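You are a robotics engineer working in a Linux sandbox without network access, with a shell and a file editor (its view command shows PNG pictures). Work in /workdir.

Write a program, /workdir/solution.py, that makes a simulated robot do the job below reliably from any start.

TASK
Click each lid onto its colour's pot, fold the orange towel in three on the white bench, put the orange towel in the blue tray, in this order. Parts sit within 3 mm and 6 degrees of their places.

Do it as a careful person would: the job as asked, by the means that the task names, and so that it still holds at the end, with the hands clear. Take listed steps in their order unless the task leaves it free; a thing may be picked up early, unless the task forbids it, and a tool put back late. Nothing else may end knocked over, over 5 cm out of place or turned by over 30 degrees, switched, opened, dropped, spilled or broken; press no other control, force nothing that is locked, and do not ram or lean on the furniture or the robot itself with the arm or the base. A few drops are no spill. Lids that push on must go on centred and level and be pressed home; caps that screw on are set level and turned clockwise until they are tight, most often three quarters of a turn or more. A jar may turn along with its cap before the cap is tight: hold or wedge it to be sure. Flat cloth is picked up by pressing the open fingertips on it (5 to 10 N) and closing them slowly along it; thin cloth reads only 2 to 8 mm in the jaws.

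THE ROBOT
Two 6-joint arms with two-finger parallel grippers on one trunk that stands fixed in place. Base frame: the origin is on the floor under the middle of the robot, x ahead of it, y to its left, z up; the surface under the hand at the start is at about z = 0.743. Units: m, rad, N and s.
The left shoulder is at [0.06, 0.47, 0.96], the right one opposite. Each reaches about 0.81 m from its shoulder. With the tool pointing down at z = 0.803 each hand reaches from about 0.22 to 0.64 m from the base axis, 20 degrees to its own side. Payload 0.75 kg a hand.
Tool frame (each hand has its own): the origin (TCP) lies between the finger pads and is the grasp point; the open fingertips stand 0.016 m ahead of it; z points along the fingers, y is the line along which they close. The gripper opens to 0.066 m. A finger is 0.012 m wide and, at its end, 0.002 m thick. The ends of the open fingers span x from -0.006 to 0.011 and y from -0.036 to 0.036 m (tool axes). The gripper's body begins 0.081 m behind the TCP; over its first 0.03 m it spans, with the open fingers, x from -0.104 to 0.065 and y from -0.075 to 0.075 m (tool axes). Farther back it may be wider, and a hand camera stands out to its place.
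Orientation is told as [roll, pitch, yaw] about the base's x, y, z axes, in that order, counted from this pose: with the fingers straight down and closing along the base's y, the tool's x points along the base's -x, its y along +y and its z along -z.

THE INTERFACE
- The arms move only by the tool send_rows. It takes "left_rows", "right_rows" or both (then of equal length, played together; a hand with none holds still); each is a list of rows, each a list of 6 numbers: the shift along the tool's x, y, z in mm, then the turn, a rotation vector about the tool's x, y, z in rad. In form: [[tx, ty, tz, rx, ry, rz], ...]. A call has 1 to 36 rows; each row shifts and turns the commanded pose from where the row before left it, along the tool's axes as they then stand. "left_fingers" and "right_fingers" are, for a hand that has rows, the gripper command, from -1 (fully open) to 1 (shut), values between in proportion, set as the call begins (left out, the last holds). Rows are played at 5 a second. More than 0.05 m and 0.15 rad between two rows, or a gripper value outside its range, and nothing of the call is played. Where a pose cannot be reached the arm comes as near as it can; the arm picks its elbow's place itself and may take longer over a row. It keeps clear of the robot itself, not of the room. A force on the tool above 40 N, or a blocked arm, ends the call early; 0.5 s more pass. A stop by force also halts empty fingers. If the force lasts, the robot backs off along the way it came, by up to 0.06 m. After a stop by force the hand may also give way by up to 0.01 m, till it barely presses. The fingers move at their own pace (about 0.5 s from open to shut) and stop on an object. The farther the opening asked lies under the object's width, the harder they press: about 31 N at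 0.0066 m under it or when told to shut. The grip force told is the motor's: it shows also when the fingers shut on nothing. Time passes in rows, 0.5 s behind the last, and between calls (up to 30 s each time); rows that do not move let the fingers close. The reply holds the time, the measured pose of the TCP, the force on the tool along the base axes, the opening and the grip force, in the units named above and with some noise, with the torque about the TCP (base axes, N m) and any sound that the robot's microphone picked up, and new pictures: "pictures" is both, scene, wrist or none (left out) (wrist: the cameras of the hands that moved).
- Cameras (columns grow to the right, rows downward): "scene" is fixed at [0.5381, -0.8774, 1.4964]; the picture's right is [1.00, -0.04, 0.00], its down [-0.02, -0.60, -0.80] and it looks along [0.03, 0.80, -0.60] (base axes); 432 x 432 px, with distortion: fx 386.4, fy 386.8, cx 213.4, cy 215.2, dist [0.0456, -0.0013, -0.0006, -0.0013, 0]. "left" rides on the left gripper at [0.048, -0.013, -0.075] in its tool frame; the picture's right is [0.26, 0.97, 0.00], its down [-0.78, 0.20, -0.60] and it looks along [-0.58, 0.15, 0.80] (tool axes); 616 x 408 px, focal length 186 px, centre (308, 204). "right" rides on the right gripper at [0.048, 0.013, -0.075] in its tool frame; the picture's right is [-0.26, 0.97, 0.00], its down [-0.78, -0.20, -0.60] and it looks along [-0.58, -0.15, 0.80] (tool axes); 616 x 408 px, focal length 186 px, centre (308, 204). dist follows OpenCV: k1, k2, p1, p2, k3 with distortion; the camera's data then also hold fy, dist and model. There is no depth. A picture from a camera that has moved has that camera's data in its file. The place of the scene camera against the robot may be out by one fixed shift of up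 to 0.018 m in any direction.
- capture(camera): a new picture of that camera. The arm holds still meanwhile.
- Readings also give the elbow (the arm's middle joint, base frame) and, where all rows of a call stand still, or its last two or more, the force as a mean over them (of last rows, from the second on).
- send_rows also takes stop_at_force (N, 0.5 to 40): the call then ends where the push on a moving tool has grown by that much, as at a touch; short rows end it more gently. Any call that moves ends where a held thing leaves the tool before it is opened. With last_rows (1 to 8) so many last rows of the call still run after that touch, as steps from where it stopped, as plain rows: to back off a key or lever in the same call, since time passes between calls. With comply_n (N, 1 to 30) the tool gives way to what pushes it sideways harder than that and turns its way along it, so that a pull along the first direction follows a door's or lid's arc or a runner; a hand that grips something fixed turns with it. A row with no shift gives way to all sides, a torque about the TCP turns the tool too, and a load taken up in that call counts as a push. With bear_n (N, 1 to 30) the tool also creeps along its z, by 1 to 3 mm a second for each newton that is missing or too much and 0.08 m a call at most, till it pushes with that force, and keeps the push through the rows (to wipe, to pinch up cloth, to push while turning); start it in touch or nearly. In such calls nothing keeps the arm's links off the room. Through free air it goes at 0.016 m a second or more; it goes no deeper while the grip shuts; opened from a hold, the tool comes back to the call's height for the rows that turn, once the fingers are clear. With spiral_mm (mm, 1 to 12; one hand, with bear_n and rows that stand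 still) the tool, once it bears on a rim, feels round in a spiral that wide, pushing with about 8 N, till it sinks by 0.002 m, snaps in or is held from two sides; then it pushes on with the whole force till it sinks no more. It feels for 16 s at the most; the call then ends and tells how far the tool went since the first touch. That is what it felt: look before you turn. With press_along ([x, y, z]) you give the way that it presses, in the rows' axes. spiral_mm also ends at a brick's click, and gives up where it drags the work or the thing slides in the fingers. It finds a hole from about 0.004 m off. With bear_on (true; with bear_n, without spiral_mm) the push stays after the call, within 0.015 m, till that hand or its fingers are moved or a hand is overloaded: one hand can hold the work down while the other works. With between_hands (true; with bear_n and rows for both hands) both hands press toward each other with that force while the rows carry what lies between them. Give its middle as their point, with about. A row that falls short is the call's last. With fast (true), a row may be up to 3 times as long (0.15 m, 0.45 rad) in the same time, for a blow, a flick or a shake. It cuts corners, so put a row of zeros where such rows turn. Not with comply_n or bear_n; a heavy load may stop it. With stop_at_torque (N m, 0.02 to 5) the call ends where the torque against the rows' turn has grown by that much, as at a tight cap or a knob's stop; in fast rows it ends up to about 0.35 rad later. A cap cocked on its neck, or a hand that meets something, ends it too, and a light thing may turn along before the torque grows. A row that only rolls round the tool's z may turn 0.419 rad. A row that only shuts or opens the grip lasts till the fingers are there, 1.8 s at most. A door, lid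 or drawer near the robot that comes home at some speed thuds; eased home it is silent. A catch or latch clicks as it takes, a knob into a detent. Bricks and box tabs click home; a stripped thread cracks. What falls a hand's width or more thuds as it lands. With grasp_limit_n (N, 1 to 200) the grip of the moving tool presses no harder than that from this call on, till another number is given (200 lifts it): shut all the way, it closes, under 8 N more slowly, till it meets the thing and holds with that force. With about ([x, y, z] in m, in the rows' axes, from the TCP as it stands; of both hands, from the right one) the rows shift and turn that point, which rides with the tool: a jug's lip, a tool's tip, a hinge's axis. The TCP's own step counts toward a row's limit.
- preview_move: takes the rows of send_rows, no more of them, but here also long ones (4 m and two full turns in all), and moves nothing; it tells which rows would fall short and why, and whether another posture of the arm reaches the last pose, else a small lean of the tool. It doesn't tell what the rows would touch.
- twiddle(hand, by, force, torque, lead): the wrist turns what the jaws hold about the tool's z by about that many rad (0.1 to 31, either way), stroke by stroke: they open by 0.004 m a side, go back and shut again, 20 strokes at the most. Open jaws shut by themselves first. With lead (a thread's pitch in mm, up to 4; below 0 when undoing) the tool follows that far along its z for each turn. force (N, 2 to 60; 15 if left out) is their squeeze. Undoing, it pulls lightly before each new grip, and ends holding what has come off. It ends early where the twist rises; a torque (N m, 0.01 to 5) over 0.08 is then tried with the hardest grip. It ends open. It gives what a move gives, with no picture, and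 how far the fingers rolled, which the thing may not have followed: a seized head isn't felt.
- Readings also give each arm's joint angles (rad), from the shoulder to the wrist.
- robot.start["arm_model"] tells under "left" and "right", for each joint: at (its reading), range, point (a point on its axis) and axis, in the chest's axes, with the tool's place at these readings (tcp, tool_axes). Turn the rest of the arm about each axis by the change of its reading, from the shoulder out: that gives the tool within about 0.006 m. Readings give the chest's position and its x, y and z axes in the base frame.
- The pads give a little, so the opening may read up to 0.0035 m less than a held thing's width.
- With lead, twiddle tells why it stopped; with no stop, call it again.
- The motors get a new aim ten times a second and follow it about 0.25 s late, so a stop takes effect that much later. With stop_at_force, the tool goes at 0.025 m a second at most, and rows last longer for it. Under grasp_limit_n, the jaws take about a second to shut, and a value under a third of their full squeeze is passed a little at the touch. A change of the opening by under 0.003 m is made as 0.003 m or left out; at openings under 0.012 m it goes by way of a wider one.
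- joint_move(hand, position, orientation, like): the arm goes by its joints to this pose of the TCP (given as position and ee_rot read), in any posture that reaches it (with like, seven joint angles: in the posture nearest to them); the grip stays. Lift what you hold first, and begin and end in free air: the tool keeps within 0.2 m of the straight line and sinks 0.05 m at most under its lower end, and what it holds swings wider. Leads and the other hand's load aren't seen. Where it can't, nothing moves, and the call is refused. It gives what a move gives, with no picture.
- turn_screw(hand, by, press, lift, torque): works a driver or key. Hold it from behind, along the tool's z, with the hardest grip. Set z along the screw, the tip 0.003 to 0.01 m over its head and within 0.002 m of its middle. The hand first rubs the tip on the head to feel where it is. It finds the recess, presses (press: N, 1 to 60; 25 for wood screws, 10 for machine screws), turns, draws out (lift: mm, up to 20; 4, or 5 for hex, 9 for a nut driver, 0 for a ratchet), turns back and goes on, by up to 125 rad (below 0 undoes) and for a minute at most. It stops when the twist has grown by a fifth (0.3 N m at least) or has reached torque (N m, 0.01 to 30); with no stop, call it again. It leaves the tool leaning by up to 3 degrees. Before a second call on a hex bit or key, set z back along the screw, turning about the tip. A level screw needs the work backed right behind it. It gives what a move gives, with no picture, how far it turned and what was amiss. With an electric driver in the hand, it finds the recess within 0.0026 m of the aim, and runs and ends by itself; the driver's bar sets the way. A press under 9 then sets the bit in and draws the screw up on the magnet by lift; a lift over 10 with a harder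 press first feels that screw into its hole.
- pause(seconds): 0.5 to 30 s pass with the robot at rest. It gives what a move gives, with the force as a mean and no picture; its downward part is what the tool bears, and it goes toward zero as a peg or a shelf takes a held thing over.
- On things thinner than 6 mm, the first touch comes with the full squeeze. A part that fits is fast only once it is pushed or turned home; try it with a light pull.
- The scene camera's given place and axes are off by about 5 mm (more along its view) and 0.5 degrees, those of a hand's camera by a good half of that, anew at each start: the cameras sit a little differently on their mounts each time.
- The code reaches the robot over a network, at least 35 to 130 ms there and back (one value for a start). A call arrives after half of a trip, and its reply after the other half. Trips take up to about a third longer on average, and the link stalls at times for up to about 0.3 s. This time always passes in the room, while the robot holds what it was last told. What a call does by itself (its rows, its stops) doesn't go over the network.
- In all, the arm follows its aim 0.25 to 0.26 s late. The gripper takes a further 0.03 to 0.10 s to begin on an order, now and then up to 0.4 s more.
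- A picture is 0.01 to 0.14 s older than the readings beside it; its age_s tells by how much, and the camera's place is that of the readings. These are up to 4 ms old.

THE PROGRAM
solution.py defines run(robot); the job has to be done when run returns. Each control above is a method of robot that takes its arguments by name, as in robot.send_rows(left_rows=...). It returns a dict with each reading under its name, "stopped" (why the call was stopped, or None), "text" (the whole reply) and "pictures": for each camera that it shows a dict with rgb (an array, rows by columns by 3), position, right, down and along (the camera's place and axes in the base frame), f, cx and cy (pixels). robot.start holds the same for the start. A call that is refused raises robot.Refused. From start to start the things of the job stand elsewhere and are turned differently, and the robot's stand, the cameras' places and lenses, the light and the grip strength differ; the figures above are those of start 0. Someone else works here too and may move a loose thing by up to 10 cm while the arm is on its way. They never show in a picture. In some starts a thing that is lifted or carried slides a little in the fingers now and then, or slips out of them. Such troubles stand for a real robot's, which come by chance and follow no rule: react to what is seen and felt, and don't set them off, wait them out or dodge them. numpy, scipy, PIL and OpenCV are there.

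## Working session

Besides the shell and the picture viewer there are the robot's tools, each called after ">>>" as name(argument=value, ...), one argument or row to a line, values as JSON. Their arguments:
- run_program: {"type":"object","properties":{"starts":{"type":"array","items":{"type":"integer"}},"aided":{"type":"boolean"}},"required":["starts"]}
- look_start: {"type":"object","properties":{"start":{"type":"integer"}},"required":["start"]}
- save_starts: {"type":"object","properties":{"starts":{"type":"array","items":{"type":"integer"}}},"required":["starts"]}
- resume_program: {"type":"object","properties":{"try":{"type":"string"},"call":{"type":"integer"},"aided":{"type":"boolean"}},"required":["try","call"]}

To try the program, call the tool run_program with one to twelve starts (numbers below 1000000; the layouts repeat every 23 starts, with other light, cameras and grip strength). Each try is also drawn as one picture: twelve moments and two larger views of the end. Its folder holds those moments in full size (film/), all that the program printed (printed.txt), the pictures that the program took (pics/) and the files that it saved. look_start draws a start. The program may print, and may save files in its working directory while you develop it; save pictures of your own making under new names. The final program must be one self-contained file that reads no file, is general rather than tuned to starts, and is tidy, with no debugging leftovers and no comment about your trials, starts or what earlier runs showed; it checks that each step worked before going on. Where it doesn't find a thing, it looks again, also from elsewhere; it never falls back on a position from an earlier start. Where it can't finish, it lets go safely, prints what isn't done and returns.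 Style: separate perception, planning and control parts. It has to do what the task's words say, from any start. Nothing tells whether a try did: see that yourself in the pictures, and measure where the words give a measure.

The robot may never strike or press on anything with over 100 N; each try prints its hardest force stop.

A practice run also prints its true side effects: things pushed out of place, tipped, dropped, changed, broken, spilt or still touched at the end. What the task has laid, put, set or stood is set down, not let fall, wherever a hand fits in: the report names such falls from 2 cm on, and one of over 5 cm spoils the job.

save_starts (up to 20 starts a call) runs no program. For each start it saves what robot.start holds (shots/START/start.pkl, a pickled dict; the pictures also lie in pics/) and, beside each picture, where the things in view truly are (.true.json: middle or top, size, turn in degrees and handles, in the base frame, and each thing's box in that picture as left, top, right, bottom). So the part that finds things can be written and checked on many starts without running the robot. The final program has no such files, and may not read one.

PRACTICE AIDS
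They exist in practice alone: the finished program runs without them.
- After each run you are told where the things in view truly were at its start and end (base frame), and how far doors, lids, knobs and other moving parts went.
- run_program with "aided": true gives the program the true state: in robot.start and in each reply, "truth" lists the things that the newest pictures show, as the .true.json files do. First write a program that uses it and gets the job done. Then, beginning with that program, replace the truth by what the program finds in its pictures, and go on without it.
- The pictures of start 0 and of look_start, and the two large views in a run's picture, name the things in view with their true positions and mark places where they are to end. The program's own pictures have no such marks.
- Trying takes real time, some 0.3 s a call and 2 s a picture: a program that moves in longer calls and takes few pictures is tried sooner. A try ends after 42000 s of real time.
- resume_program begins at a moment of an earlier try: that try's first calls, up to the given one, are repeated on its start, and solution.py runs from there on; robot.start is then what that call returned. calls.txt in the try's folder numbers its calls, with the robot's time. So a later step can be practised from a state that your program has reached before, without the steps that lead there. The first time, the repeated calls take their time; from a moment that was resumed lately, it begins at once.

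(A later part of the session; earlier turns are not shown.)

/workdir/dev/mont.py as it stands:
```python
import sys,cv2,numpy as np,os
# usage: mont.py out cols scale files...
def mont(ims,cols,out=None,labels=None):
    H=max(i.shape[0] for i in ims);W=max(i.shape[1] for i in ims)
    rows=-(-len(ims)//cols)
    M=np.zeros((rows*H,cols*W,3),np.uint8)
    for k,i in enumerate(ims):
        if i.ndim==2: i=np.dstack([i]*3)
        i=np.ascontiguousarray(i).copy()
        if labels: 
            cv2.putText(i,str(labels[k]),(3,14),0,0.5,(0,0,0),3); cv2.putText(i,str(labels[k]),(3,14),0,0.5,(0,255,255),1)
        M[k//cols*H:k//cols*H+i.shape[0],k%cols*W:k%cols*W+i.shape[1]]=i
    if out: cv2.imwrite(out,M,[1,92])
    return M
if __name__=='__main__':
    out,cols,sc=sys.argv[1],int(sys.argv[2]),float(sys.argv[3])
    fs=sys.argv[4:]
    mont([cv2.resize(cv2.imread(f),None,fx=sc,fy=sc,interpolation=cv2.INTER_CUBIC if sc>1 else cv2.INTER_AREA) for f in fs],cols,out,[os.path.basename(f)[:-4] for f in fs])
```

```bash
cd /workdir; cat src/20*.py src/30*.py src/40*.py
```

```text
# ======================================================================================
# Perception: pictures and colours
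# ======================================================================================

class Picture:
    """One picture with its camera model and white-balanced colours."""

    def __init__(self, data, usual_white=None):
        self.rgb = np.asarray(data["rgb"], np.float32)
        self.position = np.array(data["position"], float)
        self.axes = Rotation.from_matrix(np.column_stack([data["right"], data["down"], data["along"]])).as_matrix()
        self.focal = np.array([data["f"], data.get("fy", data["f"])], float)
        self.centre = np.array([data["cx"], data["cy"]], float) - 0.5
        self.dist = np.array(data.get("dist", np.zeros(5)), float)
        self.white = self.bench_colour() if usual_white is None else usual_white * self.exposure(usual_white)
        self.colour = np.minimum(self.rgb / self.white, 255 / self.white.max()).astype(np.float32)
        self.hidden = np.zeros(self.rgb.shape[:2], np.float32)
        self.camera, self.mounting = None, None

    def bench_colour(self):
        """The colour that the white bench has in this picture: that of its palest parts."""
        values = self.rgb[::3, ::3].reshape(-1, 3)
        palest, unclipped = (part[part.min(1) >= 0.75 * np.percentile(part.min(1), 97)]
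                             for part in (values, values[values.max(1) < 250]))
        return np.median(unit(unclipped), axis=0) * np.median(np.linalg.norm(palest, axis=1))

    def exposure(self, usual_white):
        """How much brighter than usual the white things are in this picture."""
        colour = np.minimum(self.rgb[::3, ::3] / usual_white, 255 / usual_white.max())
        floor = colour.min(-1)
        greys = floor[(floor > 0.8 * colour.max(-1)) & (floor > 0.65 * np.percentile(floor, 98))]
        return float(np.clip(np.percentile(greys, 70), 0.45, 1.6)) if len(greys) > 100 else 1.0

    def project(self, points):
        local = (np.asarray(points) - self.position) @ self.axes
        xy = local[..., :2] / np.maximum(local[..., 2:], 1e-3)
        if self.dist.any():
            k1, k2, p1, p2, k3 = self.dist
            x, y = np.clip(xy[..., 0], -1.5, 1.5), np.clip(xy[..., 1], -1.5, 1.5)
            r2 = x * x + y * y
            gain = 1 + r2 * (k1 + r2 * (k2 + r2 * k3))
            xy = np.stack([x * gain + 2 * p1 * x * y + p2 * (r2 + 2 * x * x),
                           y * gain + 2 * p2 * x * y + p1 * (r2 + 2 * y * y)], -1)
        return xy * self.focal + self.centre

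    def shows(self, pixels, border=1):
        size = np.array(self.rgb.shape[1::-1])
        return np.all((pixels >= border) & (pixels <= size - 1 - border), axis=-1)

    def sees(self, points):
        pixels = self.project(points)
        return self.shows(pixels, 5) & (sample(self.hidden, pixels) < 0.01)

    def hiding(self, mask):
        """The same picture with more of it counted as hidden."""
        other = copy.copy(self)
        other.hidden = np.maximum(self.hidden, mask)
        return other


def sample(image, pixels):
    """Interpolated image values at an array of (column, row) places; zero outside."""
    pixels = np.asarray(pixels, np.float32)
    flat = np.clip(pixels.reshape(-1, 2), -1e4, 1e4)
    grid = np.concatenate([flat, np.zeros((1024 - len(flat) % 1024, 2), np.float32)]).reshape(-1, 1024, 2)
    values = cv2.remap(image, grid, None, cv2.INTER_LINEAR, borderMode=cv2.BORDER_CONSTANT)
    return values.reshape((-1,) + image.shape[2:])[:len(flat)].reshape(pixels.shape[:-1] + image.shape[2:])


def hsv(colour):
    """Hue in degrees, saturation and value of an array of colours."""
    flat = np.ascontiguousarray(colour, np.float32).reshape(-1, 1, 3)
    return np.moveaxis(cv2.cvtColor(flat, cv2.COLOR_RGB2HSV).reshape(colour.shape), -1, 0)


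def has_hue(colour, name, least_saturation=0.3, least_value=0.2):
    hue, saturation, value = hsv(colour)
    middle, width = HUES[name]
    return (np.abs(wrap(hue - middle, 360)) < width) & (saturation > least_saturation) & (value > least_value)


def is_orange(image):
    """Where a picture or a top view shows the towel's colour; glare turns it toward yellow."""
    glaring = image.colour.max(-1) > 245 / image.white.max()
    return has_hue(image.colour, "orange", 0.4, 0.33) | glaring & has_hue(image.colour, "glaring orange", 0.28)


def purity(colour, name):
    """How purely each pixel shows a hue, whatever its brightness; zero on anything grey."""
    pure = cv2.cvtColor(np.float32([[[HUES[name][0] % 360, 1, 1]]]), cv2.COLOR_HSV2RGB)[0, 0]
    return np.maximum(colour @ unit(pure - pure.mean()).astype(np.float32) / (colour.max(-1) + 0.1), 0)


def disc(radius):
    return cv2.getStructuringElement(cv2.MORPH_ELLIPSE, (2 * int(round(radius)) + 1,) * 2)


def morph(mask, operation, radius):
    return cv2.morphologyEx(mask.astype(np.uint8), operation, disc(radius)) > 0


def regions(mask, least_area=1):
    """The connected parts of a mask, largest first."""
    count, labels, stats, _ = cv2.connectedComponentsWithStats(mask.astype(np.uint8))
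    order = sorted(range(1, count), key=lambda k: -stats[k, cv2.CC_STAT_AREA])
    return [labels == k for k in order if stats[k, cv2.CC_STAT_AREA] >= least_area]


class TopView:
    """A picture redrawn from straight above for things at one height; columns run along x, rows along y."""

    def __init__(self, picture, z, low=(0.15, -0.7), high=(1.0, 1.05), cell=0.002):
        self.low, self.cell, self.z = np.array(low, float), cell, z
        x, y = np.meshgrid(*[a + cell * np.arange(round((b - a) / cell)) for a, b in zip(low, high)])
        self.grid = np.stack([x, y], -1)
        pixels = picture.project(np.stack([x, y, np.full_like(x, z)], -1))
        self.colour, self.white = sample(picture.colour, pixels), picture.white
        self.seen = sample(1 - picture.hidden, pixels) > 0.99

    def place(self, cells):
        return self.low + np.asarray(cells, float) * self.cell

    def cells(self, places):
        return (np.asarray(places, float)[..., :2] - self.low) / self.cell

    def at(self, image, places):
        return sample(np.asarray(image, np.float32), self.cells(places))


# ======================================================================================
# Perception: fitting known outlines to a picture
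# ======================================================================================

LOOSE = [0.04, 0.04, 0.03, 0.08, 0.08, 0.08]
LEVEL = [0.04, 0.04, 0.004, 0.007, 0.007, 0.1]
PERCHED = [0.01, 0.01, 0.004, 0.15, 0.15, 0.001]
IN_HAND = [0.004, 0.004, 0.004, 0.05, 0.05, 0.001]


@dataclass
class Contour:
    """Points on an outline in the thing's own frame, and the detector that finds them in a picture."""
    points: np.ndarray
    tangents: np.ndarray
    outward: np.ndarray
    detect: Callable

    def part(self, chosen):
        return Contour(self.points[chosen], self.tangents[chosen], self.outward[chosen], self.detect)


@dataclass
class Fit(Pose):
    """A fitted pose, its covariance, and for each contour how many of its points were confirmed."""
    covariance: np.ndarray = None
    support: np.ndarray = None


def peak_of(response, steps):
    """For each row, the place and height of its highest inner peak."""
    inner = response[:, 1:-1]
    peaks = np.where((inner >= response[:, :-2]) & (inner >= response[:, 2:]), inner, 0)
    rows, k = np.arange(len(response)), peaks.argmax(1)
    before, top, after = response[rows, k], response[rows, k + 1], response[rows, k + 2]
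    between = np.clip(0.5 * (after - before) / np.maximum(2 * top - before - after, 1e-9), -0.5, 0.5)
    return steps[k + 1] + between * (steps[1] - steps[0]), peaks[rows, k]


def step_detector(picture, channel, least, hidden=None):
    """Finds where a channel falls off most steeply outward, and there the place where the two colours mix evenly."""
    smooth = cv2.GaussianBlur(np.asarray(channel, np.float32), (0, 0), 0.8)
    clear = 1 - (picture.hidden if hidden is None else np.maximum(picture.hidden, hidden))

    def detect(pixels, normals, reach, _):
        steps = np.arange(-reach, reach + 0.01, 0.5)
        line = pixels[:, None] + normals[:, None] * steps[:, None]
        fall = sample(smooth, line - 1.5 * normals[:, None]) - sample(smooth, line + 1.5 * normals[:, None])
        offsets, strength = peak_of(fall, steps)
        edges = pixels + normals * offsets[:, None]
        profile = sample(picture.colour, edges[:, None] + normals[:, None] * np.linspace(-2.25, 2.25, 10)[:, None])
        profile = profile - profile[:, -1:]
        inside = np.sum(profile * profile[:, :1], -1) / (np.sum(profile[:, :1] ** 2, -1) + 1e-6)
        offsets = offsets + np.clip(0.5 * np.clip(inside, 0, 1).sum(1) - 2.5, -1, 1)
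        return offsets, (strength > least) & (sample(clear, edges) > 0.99)
    return detect


def ridge_detector(channel, hidden, width, least):
    """Finds the middle of a bright line of the given width in metres."""
    smooth = cv2.GaussianBlur(np.asarray(channel, np.float32), (0, 0), 0.7)

    def detect(pixels, normals, reach, pixels_per_metre):
        steps = np.arange(-reach, reach + 0.01, 0.5)
        line = pixels[:, None] + normals[:, None] * steps[:, None]
        side = (normals * np.maximum(width * pixels_per_metre, 2.0)[:, None])[:, None]
        middle = (sample(smooth, line - side / 4) + sample(smooth, line) + sample(smooth, line + side / 4)) / 3
        rise = middle - np.maximum(sample(smooth, line - side), sample(smooth, line + side))
        offsets, strength = peak_of(middle * (ndimage.maximum_filter1d(rise, 3) > least), steps)
        return offsets, (strength > 0) & (sample(1 - hidden, pixels + normals * offsets[:, None]) > 0.99)
    return detect


def match_contour(picture, contour, pose, reach):
    """Edge pixels found near a contour, their normals, and which of them count."""
    points = pose.place(contour.points)
    pixels = picture.project(points)
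    tangents = picture.project(points + 1e-4 * contour.tangents @ pose.axes.T) - pixels
    normals = unit(tangents[:, ::-1] * [1, -1])
    scale = np.sum((picture.project(points + 1e-4 * contour.outward @ pose.axes.T) - pixels) * normals, 1) / 1e-4
    normals *= np.sign(scale)[:, None]
    offsets, found = contour.detect(pixels, normals, reach, np.abs(scale))
    edges = pixels + normals * offsets[:, None]
    return edges, normals, found & picture.shows(edges, 5)


def search_reaches(picture, guess, doubt):
    """Search ranges in pixels that narrow from the guess's uncertainty in metres to the edge's own blur."""
    return np.geomspace(np.clip(doubt * picture.focal[0] / distance(guess.position, picture.position), 5, 45), 2.5, 7)


def fit_outline(picture, shape, guess, spread, reaches, least_support):
    """Moves a rigid shape from a guessed pose onto the edges in a picture; None if too few edges agree.

    `shape` gives the contours as seen from a viewpoint in the thing's frame, `spread` is the guess's
    uncertainty (three shifts, three turns) and `reaches` are the search ranges of the rounds in pixels.
    """
    pose = Fit(guess.position.copy(), guess.axes.copy())
    prior = np.diag(1 / np.square(spread))
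    for reach in reaches:
        contours = [contour for contour in shape(pose.local(picture.position)) if len(contour.points)]
        edges, normals, found = map(np.concatenate, zip(*[match_contour(picture, c, pose, reach) for c in contours]))
        model = np.concatenate([c.points for c in contours])
        scale = max(reach / 5, 0.6)
        for _ in range(4):
            points = pose.place(model)
            pixels = picture.project(points)
            miss = np.sum((pixels - edges) * normals, 1)
            slope = np.stack([np.sum((picture.project(points + 1e-5 * e) - pixels) * normals, 1) / 1e-5
                              for e in np.eye(3)], 1)
            jacobian = np.hstack([slope, np.cross(points - pose.position, slope)])
            weighted = jacobian.T * (found / (1 + (miss / scale) ** 2) / (2 * scale) ** 2)
            strayed = np.r_[pose.position - guess.position, turn_vector(pose.axes @ guess.axes.T)]
            pose.covariance = np.linalg.inv(weighted @ jacobian + prior)
            change = -pose.covariance @ (weighted @ miss + prior @ strayed)
            pose.position, pose.axes = pose.position + change[:3], turn(change[3:]) @ pose.axes
    confirmed = np.split(found & (np.abs(miss) < 1.5), np.cumsum([len(c.points) for c in contours])[:-1])
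    pose.support = np.array([part.sum() for part in confirmed])
    return pose if pose.support.sum() >= max(least_support, 0.5 * picture.sees(points).sum()) else None


def circle(radius, count=48):
    """Points and outward directions round a level circle."""
    angles = np.linspace(0, 2 * np.pi, count, endpoint=False)
    outward = np.stack([np.cos(angles), np.sin(angles), np.zeros(count)], 1)
    return outward * radius, outward


def ring(centre, radius, detect):
    points, outward = circle(radius)
    return Contour(centre + points, np.cross(UP, outward), outward, detect)


def rectangle(half, count=24, corner=0.02):
    """Points and outward directions along the sides of a level rectangle, without its corners."""
    points, outward = [], []
    for normal in ([1, 0, 0], [0, 1, 0], [-1, 0, 0], [0, -1, 0]):
        along = np.cross(UP, normal) * (at_height(half, 0) - corner)
        points.append(at_height(half, 0) * normal + np.linspace(-1, 1, count)[:, None] * along)
        outward.append(np.tile(np.array(normal, float), (count, 1)))
    return np.concatenate(points), np.concatenate(outward)


def prism_contour(base, height, viewpoint, detect, foot_inset=0.0):
    """The silhouette of an upright prism: its foot where a wall faces the viewer, else its top."""
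    points, outward = base
    faces_away = np.sum((viewpoint - points - UP * height) * (outward * height - UP * foot_inset), 1) < 0
    return Contour(points + np.where(faces_away[:, None], UP * height, -foot_inset * outward), np.cross(UP, outward),
                   outward, detect)


# ======================================================================================
# Perception: the fingers, the tray, the pot block and the lids
# ======================================================================================

FINGER_EDGES = (((-0.002, 0.0331, 0.012), (-0.0186, 0.0368, -0.045), (-1, -1, 0)),
                ((0.0015, 0.0328, 0.016), (0.0075, 0.0328, 0.016), (0, -1, 1)),
                ((0.0095, 0.0355, 0.013), (0.0172, 0.0469, -0.02), (1, 0, 0)))
FINGER_BODY = np.array([(-0.001, 0, 0.016), (0.009, 0, 0.016), (0.009, 0.002, 0.016), (0.023, 0.022, -0.044),
                        (0.023, 0.003, -0.044), (-0.024, 0.004, -0.064), (0.024, 0.003, -0.066),
                        (0.025, 0.05, -0.066), (-0.024, 0.05, -0.066)])


def mounted_picture(picture, tool, opening):
    """A hand's picture given in the tool frame, with the camera's true place found from the open fingers."""
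    picture.position, picture.axes = tool.relative(picture)
    detect = step_detector(picture, -np.minimum(picture.colour.max(-1), 0.7), 0.08)
    contours = [Contour(np.linspace(a, b, 14) * side, np.tile(unit(np.subtract(b, a)) * side, (14, 1)),
                        np.tile(unit(outward) * side, (14, 1)), detect)
                for a, b, outward in FINGER_EDGES for side in ([1, 1, 1], [1, -1, 1])]
    fit = fit_outline(picture, lambda _: contours, ORIGIN, [0.004] * 6, (30, 20, 10, 5, 3), 58)
    if fit:
        picture.position, picture.axes = fit.relative(picture)
    return picture.hiding(finger_mask(picture, ORIGIN, opening))


def finger_mask(picture, tool, opening):
    """The pixels that the hand's own fingers cover."""
    mask = np.zeros(picture.rgb.shape[:2], np.uint8)
    for side in ([1, 1, 1], [1, -1, 1]):
        pixels = picture.project(tool.place((FINGER_BODY + [0, opening / 2, 0]) * side))
        cv2.fillConvexPoly(mask, cv2.convexHull(np.clip(pixels, -2e4, 2e4).round().astype(np.int32)), 1)
    return morph(mask, cv2.MORPH_DILATE, 3).astype(np.float32)


def lid_mask(picture, lid, margin):
    mask = np.zeros(picture.rgb.shape[:2], np.uint8)
    points = np.concatenate([circle(LID_RADIUS + margin)[0] + UP * z for z in (-margin / 2, LID_HEIGHT + margin)])
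    cv2.fillConvexPoly(mask, cv2.convexHull(picture.project(lid.place(points)).round().astype(np.int32)), 1)
    return mask.astype(np.float32)


def spot_bench(picture):
    """A rough pose of the bench: the rectangle of its size that is paler than what lies beyond each of its edges."""
    view = TopView(picture, NOMINAL_BENCH_Z, low=(-0.7, -1.3), high=(1.9, 1.3), cell=0.01)
    paleness = np.where(view.seen, np.clip(view.colour.min(-1), 0.4, 1.2), np.nan).astype(np.float32)
    halves = np.round(BENCH_HALF / view.cell).astype(int)
    best = (0.0, None)
    for yaw in np.arange(-75.0, 76):
        straighten = cv2.getRotationMatrix2D((len(paleness) / 2,) * 2, yaw, 1)
        straight = cv2.warpAffine(paleness, straighten, paleness.shape, borderValue=np.nan)
        score = 0.0
        for (axis, half, length), side in itertools.product(zip((1, 0), halves, 2 * halves[::-1]), (-1, 1)):
            fall = np.nan_to_num(np.roll(straight, 2 * side, axis) - np.roll(straight, -2 * side, axis))
            fall = np.clip(fall, -0.1, 0.1) + 0.2 * fall
            score = score + np.roll(ndimage.uniform_filter1d(fall, length, 1 - axis), -side * half, axis)
        if score.max() > best[0]:
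            row, column = np.unravel_index(score.argmax(), score.shape)
            centre = view.place(cv2.invertAffineTransform(straighten) @ [column, row, 1])
            best = (score.max(), Pose(at_height(centre, NOMINAL_BENCH_Z), turn_z(np.radians(yaw))))
    return best[1]


def fit_bench(picture, guess, doubt):
    vivid = morph(np.ptp(picture.colour, axis=-1) > 0.33, cv2.MORPH_DILATE, 3)
    detect = step_detector(picture, np.clip(picture.colour.min(-1), 0.45, 0.9), 0.08, vivid)
    points, outward = rectangle(BENCH_HALF, 90)
    contours = [Contour(points, np.cross(UP, outward), outward, detect)]
    return fit_outline(picture, lambda _: contours, guess, LOOSE, search_reaches(picture, guess, doubt), 50)


def spot_tray(picture, bench_z):
    """A rough pose of the tray, if the picture shows nearly all of it; the towel may lie in it."""
    view = TopView(picture, bench_z + TRAY_HEIGHT / 2, cell=0.003)
    blue = morph(has_hue(view.colour, "blue", 0.35, 0.3), cv2.MORPH_OPEN, 2)
    with_towel = morph(blue | is_orange(view), cv2.MORPH_CLOSE, 3)
    least_area = 2 * TRAY_HALF.prod() / view.cell ** 2
    for region in regions(blue, least_area) + regions(with_towel, least_area):
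        centre, sides, angle = cv2.minAreaRect(view.grid[region & blue].astype(np.float32))
        if np.allclose(sorted(sides), 2 * TRAY_HALF[::-1], atol=0.07):
            return Pose(at_height(centre, bench_z), turn_z(wrap(np.radians(angle + 90 * (sides[0] < sides[1])), np.pi)))
    return None


def fit_tray(picture, guess, doubt):
    picture = picture.hiding(morph(is_orange(picture), cv2.MORPH_DILATE, 2))
    detect = step_detector(picture, np.clip(purity(picture.colour, "blue"), 0.1, 0.28), 0.08)

    def shape(viewpoint):
        return [prism_contour(rectangle(TRAY_HALF), TRAY_HEIGHT, viewpoint, detect, TRAY_FOOT_INSET)]
    return fit_outline(picture, shape, guess, LOOSE, search_reaches(picture, guess, doubt), 40)


def spot_block(picture, bench_z):
    """A rough pose of the block: the five colours in the pots' pattern, on dark wood."""
    view = TopView(picture, bench_z + POT_HEIGHT - 0.008, cell=0.004)
    layers = np.stack([cv2.blur((has_hue(view.colour, name, 0.42, 0.28) & view.seen).astype(np.float32), (7, 7))
                       for name in LID_COLOURS], -1)
    layers = np.maximum(np.sqrt(np.abs(layers)), 0.3 * ~view.seen[..., None])
    wood = cv2.blur(((view.colour.max(-1) < 0.6) & view.seen).astype(np.float32), (35, 35))
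    best = (0.0, None)
    for yaw in np.radians(np.arange(0, 90, 5)):
        shifts = np.round(POT_SPOTS @ turn_z(yaw).T / view.cell).astype(int)
        at_spots = np.stack([np.roll(layers, -shift[1::-1], (0, 1)) for shift in shifts])
        score = np.minimum(at_spots.max(0).mean(-1), at_spots.max(-1).mean(0)) * np.minimum(0.5 + 2 * wood, 1)
        if score.max() > best[0]:
            centre = view.grid[np.unravel_index(score.argmax(), score.shape)]
            best = (score.max(), Pose(at_height(centre, bench_z), turn_z(yaw)))
    return best[1] if best[0] > 0.47 else None


def fit_block(picture, guess, doubt, lids, spread=LOOSE):
    """The block by its outline and, for each pot, its white rim or the top of the lid named in `lids`."""
    value = picture.colour.min(-1)
    vivid = morph(np.ptp(picture.colour, axis=-1) > 0.3, cv2.MORPH_DILATE, 3)
    edge = step_detector(picture, -np.minimum(value, 0.7), 0.1, vivid)
    mouth = step_detector(picture, -np.minimum(value, 0.7), 0.1)
    rim = ridge_detector(value, picture.hidden, POT_RIM_WIDTH, 0.07)
    tops = {pot: step_detector(picture, purity(picture.colour, name), 0.1) for pot, name in lids.items()}

    def pot_contour(pot, viewpoint):
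        spot = POT_SPOTS[pot]
        if pot in tops:
            top = ring(at_height(spot, SEATED_LID_TOP), LID_RADIUS - 0.0004, tops[pot])
            return top.part(np.sum((viewpoint - top.points) * top.outward, 1) < 0)
        if distance(viewpoint, at_height(spot, POT_HEIGHT)) < 0.17:
            return ring(at_height(spot, POT_HEIGHT), POT_RIM_RADIUS - POT_RIM_WIDTH / 2, mouth)
        return ring(at_height(spot, POT_HEIGHT), POT_RIM_RADIUS, rim)

    def shape(viewpoint):
        outline = prism_contour(rectangle(BLOCK_HALF, 24, 0.006), BLOCK_THICKNESS, viewpoint, edge)
        rising = (viewpoint - outline.points) / (viewpoint - outline.points)[:, 2:]
        sight_lines = outline.points + np.linspace(0, POT_HEIGHT - BLOCK_THICKNESS, 5)[:, None, None] * rising
        past_pots = np.linalg.norm((sight_lines[:, :, None] - POT_SPOTS)[..., :2], axis=-1).min((0, 2)) > LID_RADIUS
        return [pot_contour(pot, viewpoint) for pot in range(len(POT_SPOTS))] + [outline.part(past_pots)]
    return fit_outline(picture, shape, guess, spread, search_reaches(picture, guess, doubt), 25)


def pot_colours(picture, block):
    """For each lid colour, how much of each pot's mouth shows that colour."""
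    mouth = np.concatenate([circle(radius, 16)[0] for radius in (0.004, 0.009, 0.014)])
    pixels = picture.project(block.place(POT_SPOTS[:, None] + mouth + UP * (POT_HEIGHT - 0.003)))
    colour, seen = sample(picture.colour, pixels), sample(1 - picture.hidden, pixels)
    return np.array([(has_hue(colour, name) * seen).mean(1) for name in LID_COLOURS])


def shows_rim(picture, block, pot):
    """Whether a pot's white rim can be seen, so that it has no lid on."""
    rings = [circle(radius, 24)[0] for radius in POT_RIM_RADIUS + np.linspace(-0.0015, 0.0015, 5)]
    centre = at_height(POT_SPOTS[pot], POT_HEIGHT)
    rim, inside = (sample(picture.colour, picture.project(block.place(centre + points))).min(-1)
                   for points in (np.array(rings), circle(0.015, 24)[0]))
    return np.mean(rim.max(0) > inside + 0.15) > 0.5


def assign_pots(picture, block):
    """Which pot has which colour, if at least four of them show theirs."""
    shares, names = pot_colours(picture, block), range(len(LID_COLOURS))
    pots = max(itertools.permutations(names), key=lambda order: shares[names, order].sum())
    return dict(zip(LID_COLOURS, pots)) if np.sum(shares[names, pots] > 0.3) >= 4 else None


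def spot_lid(picture, name, bench, tray, block):
    """A rough place of a lid that lies loose on the bench."""
    view = TopView(picture, bench.position[2] + LID_HEIGHT * 0.6)
    masks = [morph(has_hue(view.colour, name, least, 0.3) & view.seen, cv2.MORPH_OPEN, 5) for least in (0.25, 0.14)]
    full = np.pi * (LID_RADIUS / view.cell) ** 2
    best = (0.0, None)
    for region in itertools.chain(*[regions(mask, 0.45 * full) for mask in masks]):
        places = view.grid[region]
        centre = at_height(places.mean(0), bench.position[2])
        too_large = len(places) > 2.4 * full or np.ptp(places, axis=0).max() > 0.095
        off_bench = outside(bench, BENCH_HALF, centre) > -0.012 or outside(tray, TRAY_HALF, centre) < 0.02
        if too_large or off_bench or hides(picture, block, centre + UP * 0.01):
            continue
        around = view.at(view.colour, centre + circle(0.045)[0])
        on_white = np.mean((around.min(-1) > 0.45) & (hsv(around)[1] < 0.22))
        score = on_white * min(len(places) / full, 1) * purity(view.colour[region], name).mean()
        if on_white > 0.25 and score > best[0]:
            best = (score, centre)
    return best[1]


def hides(picture, block, point):
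    """Whether the block with its pots stands between the camera and a point."""
    if block is None:
        return False
    solids = [at_height(BLOCK_HALF, 0) * np.sign(POT_SPOTS[1:])]
    solids += [np.concatenate([circle(LID_RADIUS, 12)[0] + at_height(spot, z) for z in (0.01, 0.065)])
               for spot in POT_SPOTS]
    pixel = tuple(map(float, picture.project(point)))
    return any(cv2.pointPolygonTest(cv2.convexHull(picture.project(block.place(solid)).astype(np.float32)), pixel,
                                    False) >= 0 for solid in solids)


def clutter_under_fingers(picture, tool):
    """The share of the ground round the open fingertips that shows something other than the bench."""
    spots = np.concatenate([tool.place(FINGERTIP + [0, side * 0.041, 0]) + circle(0.009, 8)[0] for side in (1, -1)])
    _, saturation, value = hsv(sample(picture.colour, picture.project(spots)))
    return float(np.mean(picture.sees(spots) & ((saturation > 0.25) | (value < 0.35))))


def fit_lid(picture, name, guess, doubt, spread=LEVEL):
    """The pose of a lid, by the middle of its underside."""
    detect = step_detector(picture, purity(picture.colour, name), 0.08)
    base = circle(LID_RADIUS, 64)
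    return fit_outline(picture, lambda viewpoint: [prism_contour(base, LID_HEIGHT, viewpoint, detect)],
                       guess, spread, search_reaches(picture, guess, doubt), 18)
```

```bash
cd /workdir; cat src/45*.py src/65*.py src/90*.py; cat dev/lib.py; cat dev/t_start.py
```

```text
# ======================================================================================
# Perception: what all sightings say together
# ======================================================================================

class Survey:
    """One Kalman filter over the bench's height, the places of the rigid things and the cameras' errors."""

    ARM_ERROR = [0.025, 0.008, 0.008, 0.07, 0.05, 0.06, 0.012, 0.007, 0.006]

    def __init__(self):
        self.slots, self.mean, self.covariance = {}, np.zeros(0), np.zeros((0, 0))
        self.assume("height", [NOMINAL_BENCH_Z], [0.01])
        self.assume("scene", np.zeros(6), [0.012] * 3 + [0.008] * 3)

    def __contains__(self, name):
        return name in self.slots

    def __getitem__(self, name):
        return self.mean[self.slots[name]]

    @property
    def bench_z(self):
        return float(self["height"][0])

    def pose(self, name):
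        return Pose(at_height(self[name], self.bench_z), turn_z(self[name][2]))

    def assume(self, name, mean, spread):
        """Begins an entry afresh."""
        if name not in self:
            self.slots[name] = len(self.mean) + np.arange(len(mean))
            self.mean, self.covariance = np.r_[self.mean, mean], block_diag(self.covariance, np.eye(len(mean)))
        slots = self.slots[name]
        self.mean[slots] = mean
        self.covariance[slots] = self.covariance[:, slots] = 0
        self.covariance[slots, slots] = np.square(spread)

    def update(self, names, misfit, noise, limit=np.inf):
        """Draws the named entries toward a misfit of zero; False if the misfit is too large to be true."""
        slots = np.concatenate([self.slots[name] for name in names])
        miss = misfit(self.mean[slots])
        slope = np.zeros((len(miss), len(self.mean)))
        slope[:, slots] = derivative(misfit, self.mean[slots])
        weight = np.linalg.inv(slope @ self.covariance @ slope.T + noise)
        surprise = np.sqrt(miss @ weight @ miss)
        if surprise > limit:
            return False
        gain = self.covariance @ slope.T @ weight / max(1.0, surprise / 3) ** 2
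        self.mean = self.mean - gain @ miss
        self.covariance = self.covariance - gain @ slope @ self.covariance
        return True

    def add_arm(self, name, kinematics):
        """An arm's joints are off by degrees, but such that its fingertips are off by millimetres only."""
        self.assume(name, np.zeros(9), self.ARM_ERROR)
        place = at_height(kinematics.shoulder + [0.45, 0, 0], NOMINAL_BENCH_Z + 0.05)
        slope = kinematics.jacobian(kinematics.inverse(place, FINGERS_DOWN))[:3]
        self.update([name], lambda errors: slope @ errors[:6] + errors[6:], np.eye(3) * 0.005 ** 2)

    def aim(self, picture):
        picture.position, picture.axes = picture.mounting(self[picture.camera])

    def sight(self, name, picture, fit, loose=True):
        """Takes in a thing's fitted pose. A loose thing may have been nudged, or moved right away."""
        seen = Pose(picture.position, picture.axes).relative(fit)

        def misfit(values):
            pose = picture.mounting(values[4:]).carry(seen)
            return np.r_[pose.position - at_height(values, values[3]), turn_vector(pose.axes @ turn_z(-values[2]))]

        place = np.r_[fit.position[:2], heading(fit.axes[:, 0])]
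        noise = 4 * fit.covariance + np.diag(np.square([0.0012] * 3 + [0.005] * 3))
        names = [name, "height", picture.camera]
        if name in self and loose:
            self.covariance[self.slots[name], self.slots[name]] += np.square([0.003, 0.003, 0.015])
        if name not in self or not self.update(names, misfit, noise, 6.0) and loose:
            self.assume(name, place, [0.1, 0.1, 0.5])
            self.update(names, misfit, noise, 6.0)
        self.aim(picture)
        fit.position, fit.axes = Pose(picture.position, picture.axes).carry(seen)


def derivative(function, values, step=1e-5):
    here = function(values)
    return np.column_stack([(function(values + step * e) - here) / step for e in np.eye(len(values))])


# ======================================================================================
# Control: looking about
# ======================================================================================

class Unfinished(Exception):
    """A step of the job can't be done."""


class Lookout:
    """Takes the cameras to where they are needed and keeps the survey up to date."""

    def __init__(self, rig):
        self.rig, self.survey = rig, rig.survey

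    def begin(self):
        """Finds the bench and the tray, and by their edges the errors of all three cameras."""
        self.look(doubt=0.05)
        if "bench" in self.survey and abs(self.survey["bench"][2]) > 0.5:
            raise Unfinished("the bench stands too much askew for both arms to work on it")
        self.rig.park(*self.rig.arms)
        for arm in self.rig.arms:
            self.look(arm, doubt=0.07)
        if "bench" not in self.survey:
            raise Unfinished("the white bench was not found")
        self.find_tray()

    def look(self, arm=None, doubt=0.025):
        picture = self.rig.hand_picture(arm) if arm else self.rig.scene_picture()
        if arm and arm.holds_lid:
            picture = picture.hiding(lid_mask(picture, arm.pose.carry(arm.load), 0.004))
        guess = self.survey.pose("bench") if "bench" in self.survey else spot_bench(picture)
        self.rig.sight("bench", picture, guess and fit_bench(picture, guess, doubt))
        return picture

    def look_at(self, arm, points):
        """Takes a hand to where its camera sees all the points, and looks."""
        self.rig.park(self.rig.other(arm))
        lens = arm.lens.hiding(lid_mask(arm.lens, arm.load, 0.004)) if arm.holds_lid else arm.lens
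        self.rig.travel({arm: plan_view(self.survey, arm.kinematics, lens, points)},
                        opening=None if arm.holds_lid else FULL_OPENING)
        return self.look(arm)

    def look_around(self, arm, place, radius):
        return self.look_at(arm, at_height(place, self.survey.bench_z) + circle(radius, 24)[0])

    def pictures(self, arm):
        """Pictures for a search: from the cameras where they are, then from elsewhere with one hand."""
        for camera in (arm, None, self.rig.other(arm)):
            yield self.look(camera)
        for ahead, aside in ((0.3, -0.3), (0.33, 0.05), (0.6, 0.0), (0.58, -0.3), (0.4, 0.25)):
            yield self.look_around(arm, arm.kinematics.shoulder + [ahead, aside * arm.kinematics.side, 0], 0.15)
        yield self.look()

    def find_tray(self):
        for picture in self.pictures(self.rig.right):
            if self.sight_tray(picture) and self.sight_tray(self.look_into_tray()):
                return
        raise Unfinished("the blue tray was not found")

    def check_tray(self):
        """The tray's pose by a fresh look from near by."""
        if not self.sight_tray(self.look_into_tray()):
            self.find_tray()
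        return self.survey.pose("tray")

    def look_into_tray(self):
        return self.look_at(self.rig.right, self.survey.pose("tray").place(rectangle(TRAY_HALF + 0.02, 6, 0)[0]))

    def sight_tray(self, picture):
        guess = spot_tray(picture, self.survey.bench_z)
        return self.rig.sight("tray", picture, guess and fit_tray(picture, guess, 0.03))

    def find_towel(self, height):
        """The whole towel, seen from near by; its edges lie at about this height."""
        self.rig.park(*self.rig.arms)
        overview = self.look()
        self.sight_tray(overview)
        for picture in itertools.chain([overview], *map(self.pictures, self.rig.arms)):
            towel = see_towel(picture, self.survey.pose("bench"), height)
            for margin in (0.03, 0.05, 0.08):
                if towel and not (towel.whole and margin > 0.03):
                    picture = self.look_at(self.rig.nearer(towel.centre), towel.surround(margin))
                    towel = see_towel(picture, self.survey.pose("bench"), height)
            if towel:
                return towel
        raise Unfinished("the orange towel was not found")


# ======================================================================================
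# The job
# ======================================================================================

def run(robot):
    rig = Rig(robot)
    lookout = Lookout(rig)
    steps = [("click each lid onto its pot", LidJob), ("fold the towel in three and put it in the tray", TowelJob)]
    try:
        lookout.begin()
        while steps:
            steps[0][1](lookout).run()
            steps.pop(0)
    except (Unfinished, robot.Refused) as trouble:
        print(f"Not done: {'; '.join(name for name, _ in steps)} ({trouble}).")
    if rig.has_moved:
        rig.park(*rig.arms)
import glob,pickle,json,sys
sys.path.insert(0,'/workdir/dev')
from mont import mont
for f in sorted(glob.glob('/workdir/src/*.py')): exec(compile(open(f).read(),f,'exec'))
np.set_printoptions(suppress=True,precision=3,linewidth=170)
def shot(s):
    d=pickle.load(open(f'/workdir/shots/{s}/start.pkl','rb'));T={}
    for cam in ['scene','left','right']:
        for t in json.load(open(f'/workdir/shots/{s}/pics/000_{cam}.true.json'))['things']: T.setdefault(t['name'],{}).update(t)
    return d,T
def bgr(c,g=200): return np.ascontiguousarray(np.clip(c[...,::-1]*g,0,255).astype(np.uint8))
def load(d):
    o=[];f=open(d+'/data.pkl','rb')
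    while 1:
        try:o.append(pickle.load(f))
        except EOFError:return o
def pic(e):
    P=Picture(e['pic'],e['pic']['white']);P.hidden=np.unpackbits(e['pic']['hidden']).reshape(P.hidden.shape).astype(np.float32);return P
def truth(e):
    T={}
    for t in e['truth'] or []: T.setdefault(t['name'],{}).update(t)
    return T
def draw(P,shape,f,im=None,col=(0,255,0),k=1):
    im=cv2.resize(bgr(P.colour),None,fx=k,fy=k,interpolation=cv2.INTER_CUBIC) if im is None else im
    for c in shape(f.local(P.position)):
        for p in (P.project(f.place(c.points))+.5)*k-.5:
            if abs(p).max()<5000: cv2.circle(im,tuple((p*16).round().astype(int).tolist()),14,col,-1,cv2.LINE_AA,4)
    return im
def crop(im,c,r):
    c=np.round(c).astype(int); im=cv2.copyMakeBorder(im,2000,2000,2000,2000,cv2.BORDER_CONSTANT); c=np.clip(c,-1000,2500)+2000
    return im[c[1]-r:c[1]+r,c[0]-r:c[0]+r].copy()
def towel_image(t,size=300,tr=None,label='',half=None):
    V=t.view;half=half or np.abs(t.outline-t.centre).max()+.02;k=size/(2*half)
    g=np.stack(np.meshgrid(*[np.arange(size)]*2),-1)/k+t.centre-half;im=bgr(V.at(V.colour,g))
    px=lambda p:tuple(((np.asarray(p)[:2]-t.centre+half)*k).round().astype(int).tolist())
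    for p in t.outline: cv2.circle(im,px(p),0,(0,0,0),-1)
    for p in tr or []: cv2.circle(im,px(p),2,(255,0,0),-1)
    cv2.putText(im,label,(2,11),0,.38,(0,0,0));return im,px
def sheet_of(ims,cols):
    ims=ims+[ims[0]*0]*(-len(ims)%cols);cv2.imwrite('/workdir/view/a.jpg',np.vstack([np.hstack(ims[i:i+cols]) for i in range(0,len(ims),cols)]))
import os
SHOTS=sorted(int(s) for s in os.listdir('/workdir/shots'))
def true_tray(T):
    t=T['blue tray'];c=t.get('centre') or t['top'];return Pose(at_height(c,t['foot_top_z'][0] if 'foot_top_z' in t else t['top'][2]-.004),turn_z(wrap(np.radians(t['yaw']+90),np.pi)))
def true_bench(T):
    t=true_tray(T);return Pose(t.place([.12,.37,0]),t.axes)
def looks(runs):
    "each towel look with its last hand picture"
    for d in sorted(sum([glob.glob('/workdir/runs/%s_start*'%r) for r in runs.split(',')],[])):
        last=None
        for e in load(d):
            if e['kind']=='pic' and e['cam']!='scene': last=e
            if e['kind']=='towel':
                t=Pose(at_height(e['tray'],e['z']),turn_z(e['tray'][2]));b=Pose(at_height(e['bench'],e['z']),turn_z(e['bench'][2])) if 'bench' in e else Pose(t.place([.12,.37,0]),t.axes)
                yield d.split('start')[1]+'#%d'%e['n'],e,last,b
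"start-up perception on all shots, scene camera"
from lib import *
import time
E=[];t0=time.time()
for s in SHOTS:
    d,T=shot(s);b=true_bench(T);P=Picture(d['pictures']['scene']);g=spot_bench(P);f=fit_bench(P,g,.04)
    er=lambda g,b,per=np.pi:[distance(g.position[:2],b.position[:2]),abs(np.degrees(wrap(heading(g.axes[:,0])-heading(b.axes[:,0]),per)))] if g else [9,9]
    t=spot_tray(P,b.position[2]);k=spot_block(P,b.position[2]);K=T['paint pot block'];K=Pose(np.array(K['centre']),turn_z(np.radians(K['yaw'])))
    E.append(er(g,b)+er(f,b)+er(t,true_tray(T))+er(k,K,np.pi/2))
    if max(E[-1][::2])>.045: print(s,np.array(E[-1]))
print(np.percentile(E,[50,90,97],axis=0),(time.time()-t0)/len(E))
```

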